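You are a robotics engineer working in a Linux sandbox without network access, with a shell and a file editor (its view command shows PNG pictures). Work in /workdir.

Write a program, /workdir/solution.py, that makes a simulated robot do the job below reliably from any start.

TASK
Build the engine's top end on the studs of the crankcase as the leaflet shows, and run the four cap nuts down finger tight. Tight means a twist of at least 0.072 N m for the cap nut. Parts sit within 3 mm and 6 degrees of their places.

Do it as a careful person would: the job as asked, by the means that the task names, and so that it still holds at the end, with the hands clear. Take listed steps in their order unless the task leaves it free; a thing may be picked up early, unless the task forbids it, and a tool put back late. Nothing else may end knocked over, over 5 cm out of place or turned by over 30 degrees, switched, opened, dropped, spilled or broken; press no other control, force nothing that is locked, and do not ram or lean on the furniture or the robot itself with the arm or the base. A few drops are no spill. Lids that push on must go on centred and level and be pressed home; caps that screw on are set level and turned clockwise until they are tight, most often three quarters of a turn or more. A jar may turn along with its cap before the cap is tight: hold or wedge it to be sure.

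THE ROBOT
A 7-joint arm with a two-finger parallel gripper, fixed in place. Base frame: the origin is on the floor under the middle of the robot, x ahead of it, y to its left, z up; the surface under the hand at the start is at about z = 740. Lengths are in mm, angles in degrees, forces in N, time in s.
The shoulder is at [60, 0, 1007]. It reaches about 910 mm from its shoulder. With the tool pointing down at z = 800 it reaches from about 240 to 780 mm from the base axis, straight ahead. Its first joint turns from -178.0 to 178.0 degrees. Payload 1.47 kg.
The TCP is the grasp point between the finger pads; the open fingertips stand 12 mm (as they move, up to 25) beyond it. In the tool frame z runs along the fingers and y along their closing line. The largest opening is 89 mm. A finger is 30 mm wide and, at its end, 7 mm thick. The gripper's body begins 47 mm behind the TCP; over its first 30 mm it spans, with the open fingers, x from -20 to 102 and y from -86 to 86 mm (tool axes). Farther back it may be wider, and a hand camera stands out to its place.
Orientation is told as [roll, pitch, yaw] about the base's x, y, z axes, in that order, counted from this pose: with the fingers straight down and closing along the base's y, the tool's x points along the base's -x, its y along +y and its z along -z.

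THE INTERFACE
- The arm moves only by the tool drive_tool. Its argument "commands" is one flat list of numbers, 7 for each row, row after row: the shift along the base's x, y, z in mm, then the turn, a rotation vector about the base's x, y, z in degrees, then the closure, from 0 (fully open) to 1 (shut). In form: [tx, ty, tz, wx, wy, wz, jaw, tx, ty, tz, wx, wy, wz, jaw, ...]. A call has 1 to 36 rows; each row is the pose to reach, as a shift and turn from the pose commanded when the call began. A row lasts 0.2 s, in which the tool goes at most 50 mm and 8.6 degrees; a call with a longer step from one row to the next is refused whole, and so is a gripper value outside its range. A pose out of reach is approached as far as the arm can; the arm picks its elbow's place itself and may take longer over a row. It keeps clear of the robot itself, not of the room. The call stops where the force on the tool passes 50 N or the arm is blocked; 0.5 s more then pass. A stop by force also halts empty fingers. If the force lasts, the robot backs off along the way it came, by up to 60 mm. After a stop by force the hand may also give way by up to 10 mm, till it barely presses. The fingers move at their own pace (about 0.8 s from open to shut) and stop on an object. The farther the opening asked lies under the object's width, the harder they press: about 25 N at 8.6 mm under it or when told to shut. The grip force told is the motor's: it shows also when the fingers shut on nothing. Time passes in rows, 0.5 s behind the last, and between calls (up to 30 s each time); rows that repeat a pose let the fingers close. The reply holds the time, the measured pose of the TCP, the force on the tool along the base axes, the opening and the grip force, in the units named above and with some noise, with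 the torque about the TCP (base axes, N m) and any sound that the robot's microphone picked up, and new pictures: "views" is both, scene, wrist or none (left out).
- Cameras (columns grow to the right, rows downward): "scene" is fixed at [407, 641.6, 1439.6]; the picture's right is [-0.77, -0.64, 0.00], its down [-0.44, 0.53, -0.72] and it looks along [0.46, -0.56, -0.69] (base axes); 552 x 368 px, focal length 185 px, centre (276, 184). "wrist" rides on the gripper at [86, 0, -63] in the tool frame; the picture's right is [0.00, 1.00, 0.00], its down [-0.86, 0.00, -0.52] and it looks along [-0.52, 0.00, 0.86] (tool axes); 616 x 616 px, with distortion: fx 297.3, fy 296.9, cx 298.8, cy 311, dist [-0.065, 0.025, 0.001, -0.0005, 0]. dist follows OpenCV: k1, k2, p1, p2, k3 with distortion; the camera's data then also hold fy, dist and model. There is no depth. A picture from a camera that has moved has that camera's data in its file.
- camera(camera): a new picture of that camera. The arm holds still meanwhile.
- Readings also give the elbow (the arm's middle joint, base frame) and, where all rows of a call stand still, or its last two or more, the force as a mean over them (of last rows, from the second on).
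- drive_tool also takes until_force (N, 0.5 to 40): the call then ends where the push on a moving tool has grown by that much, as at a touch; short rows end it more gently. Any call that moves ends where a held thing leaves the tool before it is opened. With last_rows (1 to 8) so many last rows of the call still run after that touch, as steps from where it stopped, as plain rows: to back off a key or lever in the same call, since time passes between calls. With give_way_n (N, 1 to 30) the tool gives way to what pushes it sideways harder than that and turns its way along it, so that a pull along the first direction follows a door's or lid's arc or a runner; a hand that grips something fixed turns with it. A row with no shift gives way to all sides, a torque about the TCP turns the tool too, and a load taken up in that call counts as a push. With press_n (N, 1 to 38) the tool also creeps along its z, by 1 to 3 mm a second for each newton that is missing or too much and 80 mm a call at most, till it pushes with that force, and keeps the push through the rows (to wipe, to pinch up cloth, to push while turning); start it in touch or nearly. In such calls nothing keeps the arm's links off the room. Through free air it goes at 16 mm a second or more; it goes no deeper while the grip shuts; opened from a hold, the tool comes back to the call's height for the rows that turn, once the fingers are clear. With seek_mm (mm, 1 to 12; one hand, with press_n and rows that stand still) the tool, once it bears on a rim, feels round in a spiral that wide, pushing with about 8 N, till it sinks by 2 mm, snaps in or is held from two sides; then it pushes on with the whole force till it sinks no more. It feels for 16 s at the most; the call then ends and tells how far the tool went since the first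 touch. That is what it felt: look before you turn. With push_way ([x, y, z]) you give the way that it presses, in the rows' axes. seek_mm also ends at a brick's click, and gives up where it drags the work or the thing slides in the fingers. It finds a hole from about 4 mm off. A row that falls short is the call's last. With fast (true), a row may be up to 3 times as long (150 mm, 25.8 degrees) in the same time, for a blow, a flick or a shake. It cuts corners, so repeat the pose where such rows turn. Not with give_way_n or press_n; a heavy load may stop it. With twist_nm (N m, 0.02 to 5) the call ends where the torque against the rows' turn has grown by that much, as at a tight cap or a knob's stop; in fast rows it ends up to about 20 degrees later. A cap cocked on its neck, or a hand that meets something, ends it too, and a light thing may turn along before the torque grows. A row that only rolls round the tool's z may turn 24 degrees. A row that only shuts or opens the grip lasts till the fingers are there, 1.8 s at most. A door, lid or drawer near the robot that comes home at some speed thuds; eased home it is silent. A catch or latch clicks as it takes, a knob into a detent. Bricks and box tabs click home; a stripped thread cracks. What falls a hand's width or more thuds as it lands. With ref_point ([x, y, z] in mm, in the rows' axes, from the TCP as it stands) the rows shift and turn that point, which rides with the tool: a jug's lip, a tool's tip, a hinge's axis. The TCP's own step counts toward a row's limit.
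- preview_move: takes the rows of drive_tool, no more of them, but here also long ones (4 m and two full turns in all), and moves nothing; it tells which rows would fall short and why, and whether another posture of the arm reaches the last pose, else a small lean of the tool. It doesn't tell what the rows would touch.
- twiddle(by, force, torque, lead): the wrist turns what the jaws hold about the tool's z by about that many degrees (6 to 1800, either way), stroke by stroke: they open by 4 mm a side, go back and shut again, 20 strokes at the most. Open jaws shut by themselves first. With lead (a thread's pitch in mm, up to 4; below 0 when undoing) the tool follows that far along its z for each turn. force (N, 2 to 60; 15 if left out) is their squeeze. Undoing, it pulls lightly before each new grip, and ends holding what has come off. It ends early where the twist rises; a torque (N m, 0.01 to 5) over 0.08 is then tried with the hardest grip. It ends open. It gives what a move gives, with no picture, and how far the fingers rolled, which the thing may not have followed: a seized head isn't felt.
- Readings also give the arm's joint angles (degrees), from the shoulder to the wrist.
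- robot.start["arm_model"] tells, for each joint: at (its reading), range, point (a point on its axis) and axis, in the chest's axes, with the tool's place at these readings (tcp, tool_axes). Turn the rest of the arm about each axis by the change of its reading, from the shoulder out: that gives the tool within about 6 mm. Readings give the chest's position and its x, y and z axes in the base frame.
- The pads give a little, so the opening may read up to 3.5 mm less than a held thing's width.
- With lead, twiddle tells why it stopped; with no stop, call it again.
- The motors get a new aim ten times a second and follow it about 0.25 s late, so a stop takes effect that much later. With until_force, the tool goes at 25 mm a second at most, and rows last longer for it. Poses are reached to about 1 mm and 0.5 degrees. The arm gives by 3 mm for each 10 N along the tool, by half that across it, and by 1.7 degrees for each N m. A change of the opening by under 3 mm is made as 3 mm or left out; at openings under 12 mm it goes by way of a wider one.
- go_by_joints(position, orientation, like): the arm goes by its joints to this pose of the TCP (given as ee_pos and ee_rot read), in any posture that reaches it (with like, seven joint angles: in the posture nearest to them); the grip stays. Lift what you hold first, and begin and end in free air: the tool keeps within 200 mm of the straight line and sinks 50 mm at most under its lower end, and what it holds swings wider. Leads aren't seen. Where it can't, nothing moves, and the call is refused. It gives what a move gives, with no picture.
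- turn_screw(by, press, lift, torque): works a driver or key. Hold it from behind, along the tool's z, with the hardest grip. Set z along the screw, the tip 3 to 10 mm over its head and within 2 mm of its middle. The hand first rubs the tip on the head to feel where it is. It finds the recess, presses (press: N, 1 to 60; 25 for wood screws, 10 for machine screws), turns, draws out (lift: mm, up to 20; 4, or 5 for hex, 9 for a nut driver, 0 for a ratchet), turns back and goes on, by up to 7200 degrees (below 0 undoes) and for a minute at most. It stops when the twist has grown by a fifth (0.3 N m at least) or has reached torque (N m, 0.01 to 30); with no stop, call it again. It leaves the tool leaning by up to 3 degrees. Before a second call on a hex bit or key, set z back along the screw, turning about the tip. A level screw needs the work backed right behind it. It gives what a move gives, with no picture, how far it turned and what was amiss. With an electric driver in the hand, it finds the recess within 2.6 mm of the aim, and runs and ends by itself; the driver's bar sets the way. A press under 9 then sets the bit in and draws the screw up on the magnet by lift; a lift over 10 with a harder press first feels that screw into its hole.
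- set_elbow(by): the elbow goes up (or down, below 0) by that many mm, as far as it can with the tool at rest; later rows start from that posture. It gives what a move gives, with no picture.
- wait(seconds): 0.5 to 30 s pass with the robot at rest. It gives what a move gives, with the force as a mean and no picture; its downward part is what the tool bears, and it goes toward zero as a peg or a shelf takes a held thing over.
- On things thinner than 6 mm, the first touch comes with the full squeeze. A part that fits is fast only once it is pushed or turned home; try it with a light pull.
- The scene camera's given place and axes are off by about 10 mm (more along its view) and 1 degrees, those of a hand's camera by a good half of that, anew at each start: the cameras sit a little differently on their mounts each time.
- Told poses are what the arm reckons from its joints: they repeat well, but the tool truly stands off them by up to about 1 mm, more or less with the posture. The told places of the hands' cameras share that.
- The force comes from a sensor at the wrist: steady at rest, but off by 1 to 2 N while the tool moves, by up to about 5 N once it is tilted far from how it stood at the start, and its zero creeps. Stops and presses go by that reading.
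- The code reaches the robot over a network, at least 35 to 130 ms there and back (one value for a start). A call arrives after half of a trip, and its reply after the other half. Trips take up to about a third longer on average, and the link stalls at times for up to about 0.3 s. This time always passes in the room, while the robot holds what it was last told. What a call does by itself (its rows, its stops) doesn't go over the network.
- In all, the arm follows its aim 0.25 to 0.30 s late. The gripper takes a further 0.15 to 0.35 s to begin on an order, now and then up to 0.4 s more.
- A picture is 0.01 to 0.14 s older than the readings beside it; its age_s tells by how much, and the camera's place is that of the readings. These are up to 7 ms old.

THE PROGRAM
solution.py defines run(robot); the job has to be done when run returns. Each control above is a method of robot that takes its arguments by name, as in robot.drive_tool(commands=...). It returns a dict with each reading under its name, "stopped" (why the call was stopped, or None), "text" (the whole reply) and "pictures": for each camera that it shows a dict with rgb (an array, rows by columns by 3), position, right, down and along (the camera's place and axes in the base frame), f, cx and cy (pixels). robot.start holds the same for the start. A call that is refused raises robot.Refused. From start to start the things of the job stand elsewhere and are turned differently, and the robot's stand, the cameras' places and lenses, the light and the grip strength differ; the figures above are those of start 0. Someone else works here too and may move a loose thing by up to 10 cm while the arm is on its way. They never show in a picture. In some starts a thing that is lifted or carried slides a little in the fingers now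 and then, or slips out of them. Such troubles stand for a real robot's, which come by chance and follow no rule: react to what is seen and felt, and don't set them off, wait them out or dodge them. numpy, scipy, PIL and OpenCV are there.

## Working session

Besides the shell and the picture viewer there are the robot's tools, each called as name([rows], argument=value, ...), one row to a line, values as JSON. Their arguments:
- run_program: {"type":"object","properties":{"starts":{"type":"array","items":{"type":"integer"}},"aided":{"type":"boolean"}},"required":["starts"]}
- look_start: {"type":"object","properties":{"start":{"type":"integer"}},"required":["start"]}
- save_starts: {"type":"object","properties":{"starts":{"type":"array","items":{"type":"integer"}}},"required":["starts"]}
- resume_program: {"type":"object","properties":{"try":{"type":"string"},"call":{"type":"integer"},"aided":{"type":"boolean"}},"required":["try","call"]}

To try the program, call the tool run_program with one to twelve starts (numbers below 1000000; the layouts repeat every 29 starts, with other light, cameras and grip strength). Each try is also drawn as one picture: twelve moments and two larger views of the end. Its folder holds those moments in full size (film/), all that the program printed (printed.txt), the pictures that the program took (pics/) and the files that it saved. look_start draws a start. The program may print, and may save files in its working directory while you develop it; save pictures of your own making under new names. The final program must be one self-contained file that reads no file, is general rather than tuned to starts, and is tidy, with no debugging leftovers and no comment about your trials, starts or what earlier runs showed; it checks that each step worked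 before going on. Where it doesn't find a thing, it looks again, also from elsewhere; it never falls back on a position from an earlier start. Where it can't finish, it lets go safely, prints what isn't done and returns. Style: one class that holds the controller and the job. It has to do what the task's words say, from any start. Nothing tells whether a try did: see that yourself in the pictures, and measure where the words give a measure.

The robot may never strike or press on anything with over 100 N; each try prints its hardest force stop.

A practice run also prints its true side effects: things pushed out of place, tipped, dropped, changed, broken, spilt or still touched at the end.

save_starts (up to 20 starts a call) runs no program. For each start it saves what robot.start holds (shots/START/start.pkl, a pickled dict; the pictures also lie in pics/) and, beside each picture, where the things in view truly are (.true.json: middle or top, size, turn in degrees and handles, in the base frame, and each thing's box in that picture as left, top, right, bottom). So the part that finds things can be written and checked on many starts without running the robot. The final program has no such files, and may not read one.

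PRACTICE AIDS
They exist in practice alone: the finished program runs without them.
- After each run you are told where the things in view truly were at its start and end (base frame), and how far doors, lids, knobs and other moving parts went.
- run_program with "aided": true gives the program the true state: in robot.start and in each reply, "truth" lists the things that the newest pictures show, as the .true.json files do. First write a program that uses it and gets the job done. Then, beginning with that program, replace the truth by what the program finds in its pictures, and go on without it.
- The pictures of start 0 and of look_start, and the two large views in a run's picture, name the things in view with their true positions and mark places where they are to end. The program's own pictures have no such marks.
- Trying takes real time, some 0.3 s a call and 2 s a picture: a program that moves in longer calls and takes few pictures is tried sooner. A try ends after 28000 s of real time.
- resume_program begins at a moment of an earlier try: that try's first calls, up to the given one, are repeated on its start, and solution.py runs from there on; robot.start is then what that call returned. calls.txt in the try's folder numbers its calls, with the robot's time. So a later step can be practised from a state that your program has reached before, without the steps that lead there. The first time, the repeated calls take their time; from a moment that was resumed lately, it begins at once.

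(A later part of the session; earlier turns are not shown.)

```bash
cd /workdir && cat mk.sh && wc -l src/*.py && cat src/00_head.py src/05_parts.py src/10_init.py src/20_motion.py
```

```text
#!/bin/bash
cd /workdir; cat src/[0-9]*.py > lib.py; cp lib.py solution.py
for f in "$@"; do cat dev/$f >> solution.py; done
python3 -m py_compile solution.py
   208 src/00_head.py
   140 src/05_parts.py
    29 src/10_init.py
   126 src/20_motion.py
   126 src/30_camera.py
    90 src/40_edges.py
    98 src/45_relief.py
   272 src/50_finding.py
   116 src/55_travel.py
   151 src/57_looking.py
   275 src/60_grasps.py
   167 src/65_dragging.py
   161 src/70_handling.py
   169 src/80_job.py
  2128 total
"""Builds an engine's top end on the studs of its crankcase.

Lengths are in mm and angles in degrees. A pose is a 4 x 4 matrix. A part's frame
has its origin on the cylinder's axis in its top face, x away from the chain
tunnel and z up; the engine's frame is the same, on the crankcase's deck.
"""
import contextlib
import functools
import heapq
import itertools
import re

import cv2
import numpy as np
from scipy import fft
from scipy.optimize import least_squares
from scipy.spatial.transform import Rotation

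UP = np.array([0.0, 0.0, 1.0])
TOOL_DOWN = np.diag([-1.0, 1.0, -1.0])
ON_ITS_SIDE = np.array([[0.0, 0.0, 1.0], [0.0, 1.0, 0.0], [-1.0, 0.0, 0.0]])
FULL_OPEN = 88.8
CAMERA_PITCH = 31.2
SHADE_STEPS = np.float32(4000)
BENCH_SHADE = np.sqrt(np.float32([88, 100, 80]))


class Mishap(Exception):
    """A step didn't go as planned; it may be tried again."""


class Record:
    """A bundle of named values that equals only itself."""

    def __init__(self, **values):
        self.__dict__.update(values)


def unit(v):
    v = np.asarray(v, float)
    return v / np.maximum(np.linalg.norm(v, axis=-1, keepdims=True), 1e-9)


def spin(vector):
    """Rotation matrix of a rotation vector."""
    return cv2.Rodrigues(np.radians(np.asarray(vector, float)))[0]


def turn_of(matrix):
    """Rotation vector of a rotation matrix."""
    return Rotation.from_matrix(matrix[:3, :3]).as_rotvec(degrees=True)


def pose(position=(0, 0, 0), rotation=None):
    result = np.eye(4)
    result[:3, 3] = position
    if rotation is not None:
        result[:3, :3] = rotation
    return result


def flat(x, y, z, yaw=0.0):
    return pose((x, y, z), spin((0, 0, yaw)))


def inverse(frame):
    return pose(-frame[:3, :3].T @ frame[:3, 3], frame[:3, :3].T)


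def carry(frame, points):
    return np.asarray(points, float) @ frame[:3, :3].T + frame[:3, 3]


def shifted(frame, shift):
    return pose(frame[:3, 3] + shift, frame[:3, :3])


def gap(a, b):
    """Distance and angle between two poses."""
    return np.linalg.norm(b[:3, 3] - a[:3, 3]), np.linalg.norm(turn_of(b @ inverse(a)))


def blend(a, b, part):
    return pose(a[:3, 3] + part * (b[:3, 3] - a[:3, 3]), spin(part * turn_of(b @ inverse(a))) @ a[:3, :3])


def heading(vector):
    return np.degrees(np.arctan2(vector[1], vector[0]))


def bearing(angle):
    return np.array([np.cos(np.radians(angle)), np.sin(np.radians(angle)), 0.0])


def wrap(angle):
    return (angle + 180.0) % 360.0 - 180.0


def angle_between(a, b):
    return np.degrees(np.arccos(np.clip(unit(a) @ unit(b), -1, 1)))


def attitude(side, lean=0.0, roll=0.0):
    """Tool axes with the camera toward the heading `side` and the hand leaning that way."""
    return spin((0, 0, side + 180)) @ spin((0, -lean, 0)) @ spin((roll, 0, 0)) @ TOOL_DOWN


def tip_reach(width):
    """How far the fingertips stand beyond the TCP; they move on an arc."""
    swing = 35.5 - (FULL_OPEN - width) / 2
    return np.sqrt(55.0 ** 2 - swing ** 2) - 30.0


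def first(entry):
    return entry[0]


def climb(rate, values, moves, steps):
    """Raises rate(values) by trying each move at each step size; returns the rate and the values."""
    best = rate(values)
    for step in steps:
        for move in itertools.chain(*zip(moves, -moves)):
            while (score := rate(values + step * move)) > best:
                values, best = values + step * move, score
    return best, values


def disc(radius):
    x, y = np.mgrid[-int(radius):int(radius) + 1, -int(radius):int(radius) + 1]
    return (np.hypot(x, y) <= radius + 0.25).astype(np.uint8)


def peaks(score, radius, least):
    """Indices of the local maxima above a level, the highest first."""
    score = score.astype(np.float32)
    tops = np.argwhere((score > least) & (score >= cv2.dilate(score, disc(radius))))
    return [tuple(top) for top in tops[np.argsort(-score[tuple(tops.T)])]]


def light_of(shades):
    """Logarithm of the brightness. Shades are the square roots of red, green and blue."""
    return 2 * np.log(shades.mean(-1))


def tint_of(shades):
    """Logarithms of red over green and of green over blue."""
    return -2 * np.diff(np.log(shades), axis=-1)


def brass_of(shades):
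    red, yellow = np.moveaxis(tint_of(shades), -1, 0)
    return np.clip((yellow - np.maximum(np.abs(red), 0.2) - 0.15) / 0.2, 0, 1)


def steel_of(shades):
    red, yellow = np.moveaxis(tint_of(shades), -1, 0)
    grey = 0.18 - np.maximum(np.abs(red - 0.05) - 0.02, np.abs(yellow - 0.04))
    return np.clip(np.minimum(red - 0.5 * yellow + 0.14, grey) / 0.08, 0, 1)


def circling(radius):
    """Rows that go round three times in a circle that grows and shrinks again, and rock about the vertical."""
    phase = np.linspace(0, 6 * np.pi, 34)
    rows = np.zeros((len(phase), 6))
    rows[:, [0, 1, 5]] = np.sin(np.outer(phase, (1, 1, 1.4)) + (0, np.pi / 2, 0))
    return radius * np.abs(np.sin(phase / 6))[:, None] ** 0.5 * rows


def lying(frame):
    return abs(frame[2, 2]) < 0.7


def corners(low, high):
    return np.array(list(itertools.product(*zip(low, high))), float)


def hand_pieces(width):
    """The hand as hexahedra in the tool frame: four corners at each of two levels."""
    def prism(x0, y0, z0, x1, y1, z1):
        return np.array([[x, y, z] for xs, ys, z in ((x0, y0, z0), (x1, y1, z1))
                         for x in xs for y in ys], float)

    tip, half = tip_reach(width), width / 2
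    finger = [prism((-15, 15), (half, half + 7), tip, (-15, 15), (half, half + 7), tip - 15),
              prism((-16, 16), (half, half + 10), tip - 15, (-16, 16), (half, half + 11), tip - 38),
              prism((-16, 16), (half + 2, half + 20), tip - 38, (-16, 16), (half + 2, half + 30), tip - 55),
              prism((-8, 8), (half + 5, half + 36), tip - 55, (-8, 8), (25, half + 42), tip - 80)]
    body = [prism((-20, 29), (-49, 49), -47, (-38, 38), (-45, 45), -150),
            prism((-58, -20), (-17, 17), -77, (-58, -20), (-17, 17), -116),
            prism((80, 100), (-20, 20), -52, (72, 110), (-20, 20), -75),
            prism((60, 110), (-20, 20), -75, (30, 90), (-20, 20), -115)]
    return finger + [piece * (1, -1, 1) for piece in finger] + body


@functools.cache
def hand_points(width, fineness=1):
    """Points on the fingers and on the rest of the hand, close enough that no stud fits between them."""
    def skin(piece, spacing):
        piece = piece.reshape(2, 2, 2, 3)
        counts = [int(np.linalg.norm(np.diff(piece, axis=axis), axis=-1).max() / spacing) + 2 for axis in range(3)]
        a, b, c = (np.linspace((1, 0), (0, 1), count) for count in counts)
        outer = np.pad(np.zeros(np.subtract(counts, 2), bool), 1, constant_values=True)
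        return np.einsum("ai,bj,ck,ijkn->abcn", a, b, c, piece)[outer]

    pieces = hand_pieces(width)
    return [np.asfortranarray(np.vstack([skin(piece, spacing / fineness) for piece in group]), np.float32)
            for group, spacing in ((pieces[:8], 4.5), (pieces[8:], 7))]


def stroke(vertices, z=0.0):
    """Points and tangents along a line of (x, y) vertices."""
    vertices = np.c_[vertices, np.full(len(vertices), z)]
    pieces = []
    for start, end in zip(vertices, vertices[1:]):
        count = int(np.linalg.norm(end - start) / 2.5) + 1
        parts = (np.arange(count)[:, None] + 0.5) / count
        pieces.append(np.c_[start + parts * (end - start), np.tile(unit(end - start), (count, 1))])
    return np.vstack(pieces)


def ring(x, y, radius, z=0.0):
    angles = np.linspace(0, 2 * np.pi, int(2 * radius) + 12, endpoint=False)
    cos, sin, zero = np.cos(angles), np.sin(angles), np.zeros_like(angles)
    return np.c_[x + radius * cos, y + radius * sin, z + zero, -sin, cos, zero]


def both_sides(vertices, z=0.0):
    return [stroke(np.multiply(vertices, (1, side)), z) for side in (1, -1)]


def window(left, right, half):
    return both_sides([(left, 0), (left, half - 2), (left + 2, half), (right - 2, half), (right, half - 2), (right, 0)])


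def box(left, right, half, top=0.0, y=0.0, depth=0.0):
    return corners((left, y - half, top - depth), (right, y + half, top))


def flat_part(name, height, lines, solids, tint=None):
    """A part known by the lines of its top face. A solid is a convex outline followed by its openings."""
    return Record(name=name, height=height, lines=np.vstack(lines), solids=solids, tint=tint, profile=None, least=0.5)


def turned_part(name, least, profile, rims):
    """A part known by its (z, radius) profile and the rims that show; its origin is on its axis."""
    profile = np.array(profile, float)
    cloud = np.vstack([ring(0, 0, radius, z) for z, radius in profile])[:, :3]
    return Record(name=name, height=profile[-1, 0], lines=np.vstack([ring(0, 0, radius, z) for z, radius in rims]),
                  solids=[[cloud]], tint=None, profile=profile, least=least)


def gasket(name, height, openings, lines, tint):
    outlines = [np.vstack(outline)[:, :3] for outline in [RIM] + openings]
    return flat_part(name, height, RIM + WIDE_HOLES + sum(openings, lines), [outlines], tint)


DECK, PISTON_TOP, STUD_TIP = 100.0, 39.0, 153.5
STUDS = np.array([(28.0, 27.0), (-28.0, -27.0), (28.0, -27.0), (-28.0, 27.0)])
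RIM = both_sides([(-63.1, 0), (-62.1, 23.8), (-58.2, 27.2), (-50.5, 28.1), (-43.4, 31), (-34.4, 36.3), (-15, 37.1),
                  (15, 37.1), (34.5, 35.9), (37.3, 32.4), (38.3, 0)])
RIM_BAND = np.vstack(RIM)[:, :3] * (0.94, 0.91, 1) - (0.7, 0, 0)
TUNNEL = window(-55.7, -42.2, 20.6)
WIDE_HOLES = [ring(x, y, 5.1) for x, y in STUDS]
HOLES = [ring(x, y, 3.5) for x, y in STUDS]
BOSSES = [ring(x, y, 8.0) for x, y in STUDS]
RAILS = (-135, -89, -23, 23, 89, 135)

BASE_GASKET = gasket("base gasket", 1.0, [TUNNEL, [ring(0, 0, 28.2)]], [], (-0.35, 0.3))
FIRE_GASKET = gasket("fire ring gasket", 1.5, [TUNNEL, [ring(0, 0, 25.2)]], [ring(0, 0, 28.5)], (0.07, 0.05))
COVER_GASKET = gasket("cover gasket", 1.0, [window(-55.7, 28, 18.6)], [], (0.72, 0.75))
BARREL = flat_part("barrel", 76.0, RIM + TUNNEL + WIDE_HOLES[:2] + HOLES[2:] + [ring(0, 0, 25.0)],
                   [[box(-63, 47.5, 46, depth=76)]])
HEAD = flat_part("head", 52.0,
                 RIM + HOLES + both_sides([(-56, 0), (-56, 16.7), (-54, 18.7), (-38, 18.7), (-38, 13)])
                 + both_sides([(-28, 13), (-28, 18.7), (16, 18.7), (16, 13)]) + both_sides([(27.7, 0), (27.7, 16)]),
                 [[box(-63, 47.5, 46, depth=52), box(-27, 15, 18.7)], [box(-27, 15, 18.7, -19.5)]])
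COVER = flat_part("cover", 25.0,
                  [boss[np.abs(boss[:, 1]) > 22] for boss in BOSSES] + HOLES
                  + both_sides([(-58.4, 0), (-58.4, 21.5), (-35, 21.5)]) + both_sides([(-21, 21.5), (21, 21.5)])
                  + both_sides([(31.5, 0), (31.5, 19)]),
                  [[box(-63, 38, 37, -21, depth=4)], [box(-59, 32, 22)]] + [[boss[:, :3]] for boss in BOSSES])
BLOCK = flat_part("block", 12.0,
                  both_sides([(-145, 0), (-145, 42), (145, 42), (145, 0)])
                  + [ring(x, 20, 5.1) for x in (-128, -88, -48, -8)],
                  [[box(-145, 145, 42)]] + [[box(x - 5, x + 5, 3.5, 7, y)] for x in (62, 116) for y in (-11, 11)])
RACK = flat_part("rack", 12.0,
                 [stroke([(side * 52, y - 4), (side * 66, y - 4), (side * 66, y + 4), (side * 52, y + 4)])
                  for y in RAILS for side in (-1, 1)]
                 + [stroke([(x, -130), (x, 130)], -6) for x in (-64, -54, 54, 64)],
                 [[box(-66, 66, 4, 0, y)] for y in RAILS] + [[box(x - 5, x + 5, 139, -5)] for x in (-59, 59)])
CASE_BODY = (-66, 52, 55, 81)
CASE_BLOCKS = ((-100, 88, 72, 8), (-13, 2, 69, 43), (-60, 50, 62, 50), CASE_BODY, (-66, 44, 43, 91), (-64, 39, 38, DECK))
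CASE_POSTS = ([(x, y, 7.5, 14) for x in (-88, 76) for y in (-60, 60)] + [(x, y, 3, DECK + STUD_TIP) for x, y in STUDS]
              + [(0, 0, 25, DECK + PISTON_TOP)])
CRANKCASE = flat_part("crankcase", DECK, RIM + TUNNEL + [ring(0, 0, 25.0, PISTON_TOP)],
                      [[box(left, right, half, top - DECK)] for left, right, half, top in CASE_BLOCKS]
                      + [[ring(x, y, radius, top - DECK)[:, :3]] for x, y, radius, top in CASE_POSTS])
DRUM_SIZES, DRUM_AXIS = ((52, 74, 34), (-88, -66, 38), (-93, -88, 9)), -50.0
DRUMS = flat_part("the crankcase's round ends", 0.0, RIM,
                  [[box(left, right, radius * bearing(angle)[0], DRUM_AXIS + radius * bearing(angle + 15)[1])]
                   for left, right, radius in DRUM_SIZES for angle in range(0, 90, 15)])
FIXTURES = (CRANKCASE, DRUMS, BLOCK, RACK)
DOWEL = turned_part("dowel", 0.35, [(0, 5), (16, 5)], [(0, 5), (16, 5), (16, 3.4), (0, 3.4)])
NUT = turned_part("cap nut", 0.6, [(0, 7.7), (1.5, 7.7), (1.5, 6.5), (9.5, 6.5), (9.5, 6), (10.5, 6), (12.8, 5.55),
                              (14.7, 4.25), (16, 2.3), (16.5, 0.3)], [(0, 7.7), (1.5, 7.7), (9.5, 6.5)])
CAMSHAFT = turned_part("camshaft", 0.35, [(-39, 15.5), (-34, 15.5), (-34, 7), (-23, 7), (-23, 13), (-15, 13), (-15, 7),
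                                    (-5, 7), (-5, 10), (5, 10), (5, 7), (13, 7), (13, 10), (23, 10), (23, 7), (31, 7),
                                    (31, 13), (39, 13)],
                       [(-39, 15.5), (-34, 15.5), (-23, 13), (-15, 13), (-5, 10), (5, 10), (13, 10), (23, 10),
                        (31, 13), (39, 13)])
GASKETS, CASTINGS = (BASE_GASKET, FIRE_GASKET, COVER_GASKET), (BARREL, HEAD, COVER)
STACK = ([(DOWEL, pose((*stud, -8))) for stud in STUDS[:2]]
         + [(BASE_GASKET, pose((0, 0, 1))), (BARREL, pose((0, 0, 65)))]
         + [(DOWEL, pose((*stud, 57))) for stud in STUDS[:2]]
         + [(FIRE_GASKET, pose((0, 0, 66.5))), (HEAD, pose((0, 0, 118.5))),
            (CAMSHAFT, pose((-14.3, 0, 118), ON_ITS_SIDE)), (COVER_GASKET, pose((0, 0, 119.5))),
            (COVER, pose((0, 0, 144.5)))]
         + [(NUT, pose((*stud, 144.5))) for stud in STUDS])
TOUCH_SPOTS = {COVER: [(-45, 0, 0), (-12, 0, 0), (20, 0, 0)], BARREL: [(0, -31, 0), (0, 31, 0), (32, 0, 0), (-34, 0, 0)],
               HEAD: [(0, -28, 0), (0, 28, 0), (33, 0, 0)]}
DRAG_PRESS = {BARREL: 20, HEAD: 20, COVER: 9}
METALS = {NUT: brass_of, DOWEL: steel_of}
NUT_LYING = 98.0
RESTS = {NUT: {0: 0, 10: 0.3, 20: 1, 30: 2.5, NUT_LYING: 7, 80: 8, 120: 8},
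         DOWEL: {0: 0, 10: 1, 18: 3, 90: 7}, CAMSHAFT: {90: 0}}
LEAFLET_LEAN, LEAFLET_HEIGHT = 26.0, 270.0
MARGINS, CRAMPED = (1, 3, 6, 10, 16, 24), (3.0, 1.2, 0.4, 0.0)
BOWL = np.vstack([ring(0, 0, np.sin(angle), -np.cos(angle))[:, :3] for angle in np.radians([10, 30, 50, 70, 90])])
FOREARM = np.array([(0, 28), (0, 62), (45, 20), (45, 60), (90, 15), (90, 55), (135, 30), (180, 8), (225, 0), (270, 0)]
                   + [(along, -8) for along in (0, 30, 60, 90, 135, 180)])
JOINT_RESERVE = np.array([(57, 57), (10, 10), (10, 10), (18, 15), (15, 15), (10, 10), (18, 18)])
TALLEST, CRUISE, CEILING, FARTHEST = 85.0, 310.0, 440.0, 930.0
HOVER, SLANT_IN, DOWEL_FALL = 22.0, 35.0, 26.0
DETOUR, AWKWARD = 7.0, 25.0
NUT_TWIST = 0.12
PRESSING_WIDTH = 65.0
AREA, SEARCHED = np.array([560, 460]), np.array([400, 320])


@functools.cache
def bulk(part):
    """Points all over a part's outside, or over the box that holds it."""
    cloud = np.vstack([solid[0] for solid in part.solids])
    if part.profile is not None:
        return cloud
    low, high = cloud.min(0), cloud.max(0)
    xs, ys = (np.linspace(a, b, int((b - a) / 12) + 2) for a, b in zip(low[:2], high))
    return np.array(list(itertools.product(xs, ys, (-part.height, 0))))


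class TopEndBuilder:
    """The controller and the job."""

    def __init__(self, robot):
        self.robot = robot
        start = robot.start
        self.read(start)
        self.jaw = 0.0
        self.aim = self.tool
        model = start["arm_model"]
        chest = np.array(start["chest position"])
        self.arm = Record(at=np.array(model["at"]), limits=np.array(model["range"]),
                          points=np.array(model["point"]) + chest, axes=unit(model["axis"]),
                          tool=self.tool.copy())
        self.shoulder = self.arm.points[0]
        self.mount = self.told_axes = None
        self.balance = np.ones(3, np.float32)
        self.bench = 740.0
        self.area = self.to_cells = self.engine = self.drums = self.ground = self.bench_top = None
        self.overviews = []
        self.things = []
        self.built = []
        self.held = self.strayed = None
        self.failed = []
        self.unreached = []
        self.doubtful = []
        self.scans = 0

    # ------------------------------------------------------------------ kinematics

    def forward(self, joints):
        """The tool's pose, and each joint's point and axis."""
        rotation, shift, points, axes = np.eye(3), np.zeros(3), [], []
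        for point, axis, angle in zip(self.arm.points, self.arm.axes, joints - self.arm.at):
            points.append(rotation @ point + shift)
            axes.append(rotation @ axis)
            rotation = rotation @ spin(axis * angle)
            shift = points[-1] - rotation @ point
        return pose(shift, rotation) @ self.arm.tool, np.array(points), np.array(axes)

    def solve(self, goal, seed=None):
        """Elbow-up joint angles for a tool pose, or None."""
        wrist = carry(goal, (0, 0, -247)) - self.shoulder
        if np.linalg.norm(wrist) > 722:
            return None
        if seed is None:
            azimuth = heading(wrist)
            seed = [azimuth, 10, 0, 100, 0, 80, wrap(azimuth - heading(goal[:3, 1]) - 90)]
        joints = np.array(seed, float)
        ease = np.array([1, 1, 0.05, 1, 1, 1, 1])
        for _ in range(25):
            tool, points, axes = self.forward(joints)
            error = np.r_[(goal[:3, 3] - tool[:3, 3]) / 300, np.radians(turn_of(goal @ inverse(tool)))]
            if np.abs(error).max() < 1e-3:
                break
            jacobian = np.vstack([np.cross(axes, tool[:3, 3] - points).T / 300, axes.T]) * ease
            step = ease * (jacobian.T @ np.linalg.solve(jacobian @ jacobian.T + 2e-4 * np.eye(6), error))
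            joints += np.degrees(step * min(1.0, 0.5 / np.abs(step).max()))
        else:
            return None
        return joints

    def posture(self, goal, seed=None, spare=1.0):
        """Joint angles for a pose that keep so much of the usual reserve from their limits, or None."""
        joints = self.solve(goal, seed)
        if joints is None or not spare:
            return joints
        low, high = (self.arm.limits + spare * JOINT_RESERVE * (1, -1)).T
        return joints if np.all((low < joints) & (joints < high)) and joints[5] > 12 * spare else None

    @staticmethod
    def strain(joints):
        """How near the wrist is to turning over, as a cost."""
        return max(12 + 0.6 * max(abs(joints[4]) - 30, 0) - joints[5], 0) / 10

    def barred(self, tool):
        """Whether the arm has lately failed to get to a pose much like this one."""
        return any(np.linalg.norm(tool[:2, 3] - other[:2, 3]) < 60 and gap(tool, other)[1] < 20 for other in self.unreached)

    # ------------------------------------------------------------------ moving

    def read(self, reply):
        rotation = Rotation.from_euler("xyz", reply["ee_rot"], degrees=True).as_matrix()
        self.tool = pose(reply["ee_pos"], rotation @ TOOL_DOWN)
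        self.joints = np.array(reply["joint angles"], float)
        self.force = np.array(reply.get("mean force", reply["wrist_force"]), float)
        self.width = reply["gripper_width"]
        self.reply = reply
        return reply

    def call(self, control, **arguments):
        try:
            return self.read(getattr(self.robot, control)(**arguments))
        except self.robot.Refused as refusal:
            self.aim = self.tool
            raise Mishap(f"a move was refused: {refusal}") from None

    def drive(self, rows, **options):
        return self.call("drive_tool", commands=[float(value) for row in rows for value in (*row, self.jaw)], **options)

    def pause(self, rows=1, **options):
        return self.drive(np.zeros((rows, 6)), **options)

    def swing(self, goal, joints):
        """Goes to a pose by the joints; False if the robot finds no way there."""
        angles = Rotation.from_matrix(goal[:3, :3] @ TOOL_DOWN).as_euler("xyz", degrees=True)
        try:
            self.call("go_by_joints", position=goal[:3, 3].tolist(), orientation=angles.tolist(), like=joints.tolist())
        except Mishap:
            return False
        self.aim = self.tool if self.reply["stopped"] else goal
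        self.check_hold()
        return True

    def follow(self, path, **options):
        """Drives through poses, one to a row; False if it stopped or fell short."""
        for start in range(0, len(path), 22):
            poses = path[start:start + 22]
            rows = [np.r_[goal[:3, 3] - self.aim[:3, 3], turn_of(goal @ inverse(self.aim))] for goal in poses]
            stopped = self.drive(rows, **options)["stopped"]
            arrived = not stopped and np.all(np.less(gap(self.tool, poses[-1]), (6, 3)))
            self.aim = poses[-1] if arrived else self.tool
            self.check_hold()
            if not arrived:
                return False
        return True

    def glide(self, goal, pace=30.0, **options):
        """A straight move of `pace` mm a row at the most."""
        length, angle = gap(self.aim, goal)
        count = int(max(length / pace, angle / min(7.5, pace / 3))) + 1
        return self.follow([blend(self.aim, goal, part / count) for part in range(1, count + 1)], **options)

    def settle(self, goal, pace=30.0):
        """A straight move through free air, corrected for what the arm gives under its load."""
        for _ in range(4):
            if not self.glide(goal, pace):
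                return False
            length, angle = gap(self.tool, goal)
            if length < 0.6 and angle < 0.35:
                break
            self.aim = blend(self.aim, self.tool, 1.0 if length > 1.3 else 0.5)
        return length < 2

    def set_width(self, width):
        self.jaw = float(np.clip(1 - width / FULL_OPEN, 0, 1))
        self.pause()
        self.pause(2)

    def check_hold(self):
        if self.held and (self.width < self.held.least or "left" in (self.reply["stopped"] or "")):
            self.strayed, self.held = self.held.thing.part, None
            raise Mishap(f"the {self.strayed.name} has left the fingers")
```

```bash
cd /workdir && cat src/60_grasps.py src/80_job.py
```

```text
    # ------------------------------------------------------------------ ways to take a thing

    @staticmethod
    def pinch(point, rotation, on_pad, opening, hold, cost, squeeze=0.0, roll=0.0, skew=0.0):
        """A grasp that puts a spot of the pads, given as (x, distance from the tips), at a point.

        A part that is taken with the hand rolled or skewed comes square to the pads as they shut.
        The hand may stay higher by `spare`, and the pads will still cover the point.
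        """
        x, depth = on_pad
        askew = spin(skew * UP) @ rotation @ spin((roll, 0, 0))
        down = -askew[2]
        spare = min((depth - 1) / down[2], (13 - x * np.sign(down[0])) / (abs(down[0]) + 1e-6))
        spot = pose((-x, 0, depth + hold / 2 * abs(down[1]) - tip_reach(hold)))
        return Record(tool=pose(point, askew) @ spot, square=pose(point, rotation) @ spot, spare=max(spare, 0.0),
                      opening=opening, hold=hold, widths=(hold, min(hold + 9, FULL_OPEN)), squeeze=squeeze, cost=cost,
                      exact=not (roll or skew))

    def grasps(self, thing):
        """All the ways to take a thing, with what speaks against each as its cost."""
        if thing.part.tint:
            return self.gasket_grasps(thing)
        if thing.part in CASTINGS:
            return itertools.chain(self.casting_grasps(thing), self.boss_grasps(thing) if thing.part is COVER else ())
        if thing.part is CAMSHAFT:
            return self.camshaft_grasps(thing)
        if lying(thing.pose):
            return self.lying_grasps(thing)
        return itertools.chain(self.standing_grasps(thing), self.corner_grasps(thing) if self.tucked(thing) else ())

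    def tucked(self, thing):
        """Whether a small thing is in one of the corners under the crankcase's round ends."""
        return thing.part in (DOWEL, NUT) and bool(self.drum_gap(carry(thing.pose, bulk(thing.part))) < 28)

    def gasket_grasps(self, thing):
        """Grasps across the whole gasket, or across the strip at its end; the pads' lower corners hold it."""
        frame, strip = thing.pose, 13 if thing.part is FIRE_GASKET else 10
        for side, lean in itertools.product((0, 180), (0, 20, 35, 39, -20, -35, -45, -52)):
            corner = carry(frame, bearing(side) * 27 * np.sign(lean) - 4.5 * UP if lean else (-5, 0, -4.5))
            on_pad, cost = (15 * np.sign(lean), 0), abs(lean) / 30
            yield self.pinch(corner, frame[:3, :3] @ attitude(side, lean), on_pad, 84, 74, cost, 71)
            if lean:
                yield self.pinch(carry(frame, (38.3 - strip / 2, 0, -5)), frame[:3, :3] @ attitude(side + 90, lean),
                                 on_pad, strip + 10, strip, cost + 3, strip - 4)

    def casting_grasps(self, thing):
        """Grasps of the cover's body, or of a side wall of the barrel or the head."""
        part, frame = thing.part, thing.pose
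        x, y, opening, hold = {BARREL: (0, 33, 37, 26), HEAD: (-6, 32.3, 38, 27), COVER: (-2, 0, 58, 44)}[part]
        leans = (0, 10, -10, 20, -20) + (30, -30, 38, -40) * (part is COVER or bool(self.on_engine(thing)))
        for side, wall, lean, roll in itertools.product((0, 180), (1, -1), leans, (0, 8, 15) + (22,) * (part is COVER)):
            depth = 17 - 15 * np.sin(np.radians(abs(lean))) - hold / 2 * np.sin(np.radians(roll))
            key = np.clip(depth / 2, 3, 7)
            if y or roll or wall > 0:
                yield self.pinch(carry(frame, (x, wall * y, -key)), frame[:3, :3] @ attitude(side, lean),
                                 (lean / 6, max(depth - key, 2) + abs(lean) / 10), opening, hold,
                                 side / 360 + abs(lean) / 7 + roll / 2.5, roll=roll * wall * (1 if side else -1))

    def boss_grasps(self, thing):
        """Grasps of one of the cover's bosses, from outside."""
        for (x, y), way, lean, roll in itertools.product(STUDS, (1, -1), (0, 15, 28), (0, 10, -10)):
            corner = carry(thing.pose, (x, 23.5 * np.sign(y), 30 * np.sin(np.radians(lean)) - 21 if lean else -15))
            yield self.pinch(corner, thing.pose[:3, :3] @ attitude(90 * way * np.sign(y), way * lean), (-15 * way, 0),
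                             27, 16, 7 + x / 28 + lean / 7 + abs(roll) / 2.5, roll=roll)

    def camshaft_grasps(self, thing):
        """Grasps end to end, by the lobes, or by the inner bearing."""
        axis = thing.pose[:3, 2]
        level = spin((0, 0, heading(axis))) @ spin((0, angle_between(axis, UP) - 90, 0))
        for side, lean in itertools.product((0, 180), (0, 15, -15, 30, -30, -45)):
            for x, roll in itertools.product((0, 8, -8), (0, 6, -6)):
                yield self.pinch(carry(thing.pose, (0, 0, -1)), level @ attitude(side + 90, lean), (x, 3), FULL_OPEN, 80,
                                 abs(lean) / 10 + abs(x) / 6 + abs(roll) / 3, roll=roll)
            for (along, hold, cost), roll in itertools.product(((9, 21, 4), (-9, 26, 6)), range(-30, 31, 10)):
                for opening in (hold + 10, hold + 6):
                    yield self.pinch(carry(thing.pose, (0, 0, along)), level @ attitude(side, lean, roll), (0, 6), opening,
                                     hold, cost + side / 360 + abs(lean) / 10 + abs(roll) / 7 + (hold + 10 - opening) / 3)

    def standing_grasps(self, thing):
        """Grasps of a dowel or nut that stands on either end."""
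        part, upright = thing.part, thing.pose[2, 2] > 0
        foot = carry(thing.pose, (0, 0, 0 if upright else part.height))
        key, reach, hold = (11.5, 8, 10) if part is DOWEL else (7.5, 4, 13) if upright else (14, 5, 15.5)
        for side, lean, x, roll, play in itertools.product(range(0, 360, 15), (0, 12, -12, 24, -24, 30, -30, 36, -40, -50, -60),
                                                           (0, 6, -6, 11, -11), (0, 12, -12, 24, -24), (13, 7)):
            if x * lean > -150 and (play < 10 or not roll):
                yield self.pinch(foot + key * UP, attitude(side, lean), (x, reach * np.cos(np.radians(lean))),
                                 hold + play + abs(roll) / 6, hold,
                                 abs(lean) / 20 + abs(x) / 15 + abs(roll) / 5 + (13 - play) / 4, roll=roll)

    def corner_grasps(self, thing):
        """Grasps of a standing dowel or nut with no more than a corner of the pads past its axis."""
        part, upright = thing.part, thing.pose[2, 2] > 0
        foot = carry(thing.pose, (0, 0, 0 if upright else part.height))
        key, hold = (11.5, 10) if part is DOWEL else (6.5, 13) if upright else (12, 15.5)
        corner = heading(self.engine[:3, :2] @ np.sign(carry(inverse(self.engine), foot)[:2]))
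        for side, end, lean, roll, past, play in itertools.product(corner + np.arange(-44, 45, 4), (1, -1), range(0, 25, 4),
                                                                   range(-10, 11, 5), (3, 5), (6, 4)):
            grasp = self.pinch(foot + key * UP - past * bearing(side), attitude(side + 90 - 90 * end, end * lean),
                               (-15 * end, 0), hold + play + round(abs(roll) / 10), hold,
                               14 - 1.5 * past - play / 2 + abs(roll) / 4, roll=roll)
            grasp.spare, grasp.exact = 2.5, False
            yield grasp

    def lying_grasps(self, thing):
        """Grasps of a dowel or nut on its side: across its axis, or end to end."""
        part, radius = thing.part, thing.part.profile[0, 1]
        middle, axis = self.middle(part, thing.pose), heading(thing.pose[:3, 2])
        cloud = carry(thing.pose, bulk(part))
        for turn, skew in itertools.product((0, 180, 90, 270), (0, 15, -15, 30, -30, 45, -45)):
            hold = part.height if turn % 180 else 2 * radius
            point = middle if turn % 180 or part is DOWEL else carry(thing.pose, (0, 0, 2))
            closing = bearing(axis + turn + skew + 90)
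            spread = (cloud - point) @ closing
            point = point + closing * (spread.min() + spread.max()) / 2
            for lean, x, roll, play in itertools.product((0, 15, -15, 25, -25, 35, -35, -45, -55), (0, 6, -6, 11, -11),
                                                         (0, 10, -10), (12, 6)):
                if x * lean > -150 and (play < 10 or not roll):
                    yield self.pinch(point, attitude(axis + turn, lean), (x, min(4.0, radius - 1.5)), np.ptp(spread) + play,
                                     hold, abs(lean) / 40 + abs(x) / 15 + abs(roll) / 4 + abs(skew) / 10 + (12 - play) / 4
                                     + turn % 180 / 90, roll=roll, skew=skew)

    # ------------------------------------------------------------------ choosing a grasp

    def play(self, chart, tool, widths, level):
        """The hand's leeway while its fingers go from one opening to another."""
        return min(self.leeway(chart, tool, width, level) for width in widths)

    def room(self, chart, tool, widths):
        """The highest level of margins that the hand keeps at a pose that is free."""
        return next((level - 1 for level in (1, 2, 3) if self.play(chart, tool, widths, level) < 0), 3)

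    def reachable(self, chart, tool, width, load=None):
        """Whether the arm can come straight down to a pose, and get there from above the studs."""
        joints = self.posture(tool)
        if joints is None or self.barred(tool) or self.leeway(chart, tool, width, 0, joints) < 0:
            return False
        way = self.ascent(tool, joints, CRUISE)
        return len(way) > 1 and not way[1].drawn and way[-1].tool[2, 3] >= self.bench + CRUISE and all(
            self.leeway(chart, step.tool, width, 1, step.joints, load) >= 0 for step in way if step.drawn)

    def fit_in(self, chart, thing, grasp, tucked):
        """Raises a grasp clear of what is under it, and adds to its cost; False if there is no room for it.

        The hand comes to a thing from above, or along its fingers if the thing is tucked under an overhang.
        """
        widths = grasp.opening, grasp.hold
        lift = max(0.0, 0.5 - self.play(chart, grasp.tool, widths, 0))
        if lift > grasp.spare + 0.5:
            return False
        grasp.tool = shifted(grasp.tool, lift * UP)
        grasp.start = grasp.tool @ pose(-SLANT_IN * UP) if tucked else shifted(grasp.tool, 25 * UP)
        grasp.grip = inverse(shifted(grasp.square, lift * UP)) @ thing.pose
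        if thing.part is DOWEL and grasp.grip[2, 2] > 0:
            grasp.grip = grasp.grip @ pose(DOWEL.height * UP, TOOL_DOWN)
        room = self.room(chart, grasp.tool, widths)
        for fineness in (1, 3) if tucked else ():
            clearance = min(self.case_gap(grasp.tool, width, fineness) for width in widths)
            if clearance < 0.4:
                return False
            grasp.cost += 2 * max(2 - clearance, 0)
        grasp.cost += 3 * lift / (grasp.spare + 1) + CRAMPED[room]
        grasp.cost += 4 * sum(np.all(np.less(gap(grasp.tool, tool), (12, 25))) for tool in self.failed)
        return True

    def choose(self, thing, seat, without=()):
        """The best grasp, or None. Its plan leads onto the seat or, if that is better, to a free place on the bench."""
        part, chart, sites = thing.part, self.chart([thing, *without]), self.sites(thing)
        tucked = self.tucked(thing)
        under = self.close_chart([thing, self.drums, *without]) if tucked else chart
        queue = sorted((grasp.cost, rank, grasp, False) for rank, grasp in enumerate(self.grasps(thing)))
        plans, best, tried, floor = {}, None, 0, DETOUR * (1 + thing.relaid) * (seat is None)
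        while queue and not (best and (queue[0][0] + floor >= best.cost or tried > 25)):
            _, rank, grasp, fitted = heapq.heappop(queue)
            if not fitted:
                if self.fit_in(under, thing, grasp, tucked):
                    heapq.heappush(queue, (grasp.cost, rank, grasp, True))
                continue
            if (joints := self.posture(grasp.tool)) is None:
                continue
            direct = grasp.exact or part not in (DOWEL, NUT)
            key = (direct, *np.round(grasp.grip[:3, 2:] * (30, 0.7)).flat) if part in (DOWEL, NUT) else rank
            if key not in plans:
                plans[key] = self.plan(chart, thing, seat if direct else None, sites, grasp.grip, grasp.widths)
                tried += best is not None
            if plan := plans[key]:
                grasp.cost, grasp.seats = grasp.cost + self.strain(joints) + plan.cost, plan.seats
                stages = [(under, grasp.tool)] + [(chart, grasp.start)] * tucked
                if (not best or grasp.cost < best.cost) and all(
                        self.reachable(*stage, grasp.opening, carry(grasp.grip, bulk(part))) for stage in stages):
                    best = grasp
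        return best

    def plan(self, chart, thing, seat, sites, grip, widths):
        """What is best done with a thing in this grip, or None; each setting down makes the next one dearer."""
        seating = None if seat is None else self.seating(chart, thing.part, seat, grip, widths)
        detour = DETOUR * (1 + thing.relaid)
        if seating and seating.cost < detour:
            return seating
        parking = self.parking(chart, thing.part, sites, grip, widths)
        if parking:
            parking.cost += detour
        return min(filter(None, (seating, parking)), key=lambda plan: plan.cost, default=None)

    def seating(self, chart, part, seat, grip, widths):
        """The best way to bring a held part down onto its seat: the part's pose there, and how far it must fall."""
        entry, least, best = self.entry_height(part, seat), DOWEL_FALL * (part is DOWEL), None
        if part is NUT and (angle_between(grip[:3, 2], -UP) > 4 or np.hypot(*grip[:2, 3]) > 2.5):
            return None
        for turn in range(0, 360, 15) if part in (DOWEL, NUT) else (0,):
            target = seat @ flat(0, 0, 0, turn)
            above = shifted(target, entry * UP) @ inverse(grip)
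            falls = [max(least, entry - self.play(chart, above, widths, level)) for level in (0, 1)]
            cost = (falls[0] - least) / (4 if part.tint else 12) + min(falls[1] - falls[0], 20) / 30
            if falls[0] > entry - 6 or best and cost >= best.cost:
                continue
            low = shifted(target, falls[0] * UP) @ inverse(grip)
            joints = self.posture(shifted(above, HOVER * UP))
            if joints is not None and (lower := self.posture(low, joints)) is not None:
                cost += abs(joints[6]) / 200 + self.strain(joints) / 2
                if (not best or cost < best.cost) and self.leeway(chart, low, widths[1], 0, lower) > -0.1:
                    best = Record(seats=True, target=target, fall=falls[0], entry=entry, cost=cost)
        return best

    def entry_height(self, part, seat):
        """How far over its seat a part is when it meets the studs' tips."""
        return self.engine[2, 3] + STUD_TIP - carry(seat, bulk(part))[:, 2].min()

    def sites(self, thing):
        """A few free, level places to set a thing down; for a gasket, the free places on the rack."""
        part, relief = thing.part, self.relief([thing])
        if part.tint:
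            places = [rack.pose @ flat(0, y, part.height, yaw) @ pose((12.4, 0, 0))
                      for rack in self.things if rack.part is RACK for y in (-112, 0, 112) for yaw in (0, 180)]
            return [place for place in places if gap(place, thing.pose)[0] > 50
                    and self.lookup(relief, carry(place, bulk(part))).max() < place[2, 3] - part.height + 0.3]
        grid = self.lattice(self.area, *AREA, 4)
        heights = cv2.dilate(relief, disc(2))[::4, ::4] - self.bench
        radius = (np.linalg.norm(bulk(part)[:, :2], axis=1).max() if part.profile is None else part.height) / 4
        level = heights - cv2.erode(heights, disc(0.6 * radius + 4)) < 1
        free = cv2.dilate(heights, disc(radius + 5)) < heights + 1
        edge = cv2.distanceTransform(self.bench_top[::4, ::4], cv2.DIST_L2, 5) * 4
        inside = (edge > 4 * radius + 24) & np.all(np.abs(self.cells(grid) - AREA) < SEARCHED - 4 * radius - 20, -1)
        reach = np.linalg.norm((grid - self.shoulder)[..., :2], axis=-1)
        room = cv2.distanceTransform(np.uint8(heights < 30), cv2.DIST_L2, 5) * 4
        merit = 8 + (np.minimum(room, 130) + np.minimum(edge, 110) - np.maximum(np.abs(reach - 480) - 80, 0)) / 40
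        merit += np.minimum(cv2.distanceTransform(np.uint8(level & free), cv2.DIST_L2, 5), 5) / 5
        merit -= np.linalg.norm(grid - thing.pose[:3, 3], axis=-1) / 400
        merit *= level & free & inside & (heights < 14) & (np.abs(reach - 490) < 190)
        return [pose(grid[top] + heights[top] * UP) for top in peaks(merit, 15, 1)[:4]]

    def parking(self, chart, part, sites, grip, widths):
        """The best way to set a held part down: the tool's pose, and the part's pose once it has come to rest."""
        axis, options = TOOL_DOWN @ grip[:3, 2], []
        hinge = unit(np.cross(axis, UP) + (0, 1e-6, 0))
        for rank, site in enumerate(sites):
            if part.tint:
                options.append((np.linalg.norm(site[:3, 3] - self.shoulder) / 200 - 2, site @ inverse(grip)))
                continue
            for (tilt, cost), side in itertools.product(RESTS.get(part, {0: 0}).items(), range(0, 360, 45)):
                tool = pose(rotation=spin(side * UP) @ spin(hinge * (angle_between(axis, UP) - tilt)) @ TOOL_DOWN)
                cloud = carry(tool @ grip, bulk(part))
                tool = shifted(tool, site[:3, 3] - np.r_[cloud[:, :2].mean(0), cloud[:, 2].min()])
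                options.append((cost + rank / 3, tool))
        ranked = []
        for cost, tool in options:
            drop = max(0.3, -self.play(chart, tool, widths, 1))
            if drop < (20 if part in (DOWEL, NUT) else 5):
                ranked.append((cost + drop / 8, shifted(tool, drop * UP), drop))
        for cost, tool, drop in sorted(ranked, key=first):
            if self.reachable(chart, tool, widths[1], carry(grip, bulk(part))) \
                    and (part.tint or not self.strain(self.solve(tool))):
                return Record(seats=False, tool=tool, rest=shifted(tool @ grip, -drop * UP), cost=cost)
        return None

    # ------------------------------------------------------------------ the job

    def loose(self):
        return [thing for thing in self.things if thing not in self.built and thing.part not in FIXTURES]

    def select(self, part, seat):
        """The thing of a kind that is easiest to bring to a seat; first of all one that is on the engine."""
        things = [thing for thing in self.loose() if thing.part is part]
        if not things:
            raise Mishap(f"no {part.name} is in sight")

        def trouble(thing):
            grasp = self.choose(thing, seat)
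            return not self.on_engine(thing), grasp.cost - 3 * thing.relaid if grasp else np.inf

        return min(things, key=trouble) if len(things) > 1 else things[0]

    def riders(self, thing):
        """The loose things that lie on a gasket."""
        def rides(other):
            cloud = carry(inverse(thing.pose) @ other.pose, bulk(other.part))
            over = (np.abs(cloud[:, 0] + 12.4) < 53) & (np.abs(cloud[:, 1]) < 39)
            return other.part.profile is not None and over.any() and cloud[:, 2].mean() > -1

        return [other for other in self.loose() if thing.part.tint and rides(other)]

    def hindrance(self, thing, seat, spared):
        """The loose thing that keeps the hand from another, if there is one."""
        near = sorted((other for other in self.loose() if other not in spared and gap(thing.pose, other.pose)[0] < 200),
                      key=lambda other: gap(thing.pose, other.pose)[0])
        if near and self.choose(thing, seat, near):
            return next(other for count, other in enumerate(near, 1) if self.choose(thing, seat, near[:count]))
        return None

    def move(self, thing, seat=None, spared=()):
        """One move toward bringing a thing onto a seat or, with none, to a free place. True if it was put on the seat."""
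        if not self.on_engine(thing):
            self.locate(thing)
        riders, spared = self.riders(thing), (thing, *spared)
        grasp = None if riders else self.choose(thing, seat)
        if self.tucked(thing) and not (grasp and grasp.cost < AWKWARD) and (plan := self.rolling(thing)):
            self.roll_out(thing, *plan)
        elif grasp:
            self.take(thing, grasp)
            if grasp.seats and self.put_on(seat):
                return True
            self.put_down()
        elif other := riders[0] if riders else self.hindrance(thing, seat, spared):
            self.move(other, None, spared)
        else:
            self.drag(thing)
        return False

    def shut_in(self, thing):
        """Whether the stack will make a thing hard to get at by the time that it is needed."""
        if self.tucked(thing):
            return True
        turn = max(index for index, (part, _) in enumerate(STACK) if part is thing.part)
        stack = [Record(part=part, pose=self.engine @ seat) for part, seat in STACK[:turn] if part in CASTINGS]
        if not stack or thing.relaid or gap(thing.pose, self.engine)[0] > 400:
            return False
        present, costs = self.things, []
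        for standing in ([], stack):
            self.things = [other for other in present if other.part in FIXTURES] + standing
            grasp = self.choose(thing, None if thing.part.profile is not None else self.engine @ STACK[turn][1])
            costs.append(grasp.cost if grasp else np.inf)
        self.things = present
        return costs[1] >= costs[0] + 3

    def tidy(self):
        """Moves a thing that would be shut in; True if there is none."""
        thing = next(filter(self.shut_in, self.loose()), None)
        if thing:
            self.move(thing)
        return thing is None

    def missing(self, part):
        return sum(kind is part for kind, _ in STACK) - sum(thing.part is part for thing in self.things)

    def advance(self, part, seat):
        """Moves one thing: a part onto its seat, or what must be moved first. True once the part sits."""
        if self.strayed is part and self.missing(part) and (frame := self.examine(part, seat)) is not None:
            self.things.append(Record(part=part, pose=frame, relaid=0))
        self.strayed = None
        thing = self.select(part, seat)
        if part is NUT and np.linalg.norm(thing.pose[:2, 3] - seat[:2, 3]) < 3 and self.on_engine(thing):
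            self.tighten(thing, seat)
        elif not self.sits(thing, seat):
            stuck = part.profile is None and self.on_engine(thing)
            if not (stuck and self.coax(thing, seat) or self.move(thing, seat)):
                return False
        frame = self.examine(part, seat)
        if frame is None and part not in (DOWEL, NUT):
            self.things.remove(thing)
            self.strayed = part
            raise Mishap(f"the {part.name} is not seen on its seat")
        thing.pose = seat if frame is None else frame
        if not self.sits(thing, seat):
            print(f"the {part.name} has stuck over its seat; trying again")
            return False
        thing.pose = seat
        self.built.append(thing)
        return True

    def free_hand(self):
        if self.held and not self.glide(shifted(self.aim, 12 * UP), 3, until_force=20):
            self.let_go(self.tool @ self.held.grip)
        self.rise()
        if self.held:
            self.put_down()

    def recover(self):
        """Gets the hand free and empty, and looks everything over again."""
        try:
            self.free_hand()
        finally:
            views = self.scan()
            self.take_stock(views)
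        if any(self.missing(part) for part, _ in STACK):
            self.take_stock(views + self.scan_engine())

    def persist(self, step, remedy, tries):
        """Repeats a step until it returns True, with the remedy after each mishap."""
        upset = None
        for _ in range(tries):
            try:
                if upset:
                    remedy()
                upset = None
                if step():
                    return
            except Mishap as mishap:
                upset = mishap
                print(f"{mishap}; trying again")
        raise Mishap(str(upset or "the part does not come to sit"))

    def install(self, part, seat):
        self.unreached.clear()
        self.persist(lambda: self.advance(part, seat), self.recover, 14)

    def recheck_nuts(self):
        """Goes over the nuts once more, as each may have been eased by those that came after it."""
        for nut in self.built[-4:]:
            seat = nut.pose
            self.persist(lambda: self.tighten(nut, seat) or True, self.free_hand, 3)

    def work(self):
        try:
            self.persist(self.survey, lambda: None, 3)
            try:
                self.persist(self.tidy, self.recover, 14)
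            except Mishap:
                self.recover()
            for part, seat in STACK:
                self.install(part, self.engine @ seat)
            self.recheck_nuts()
            print("The top end is built and its four cap nuts are tight.")
        except Mishap as mishap:
            left = ", ".join(part.name for part, _ in STACK[len(self.built):])
            print(f"Stopped: {mishap}. " + (f"Not fitted: {left}." if left else "The cap nuts are not all checked."))
            if self.engine is not None:
                with contextlib.suppress(Mishap):
                    self.free_hand()


def run(robot):
    cv2.setNumThreads(1)
    TopEndBuilder(robot).work()
```

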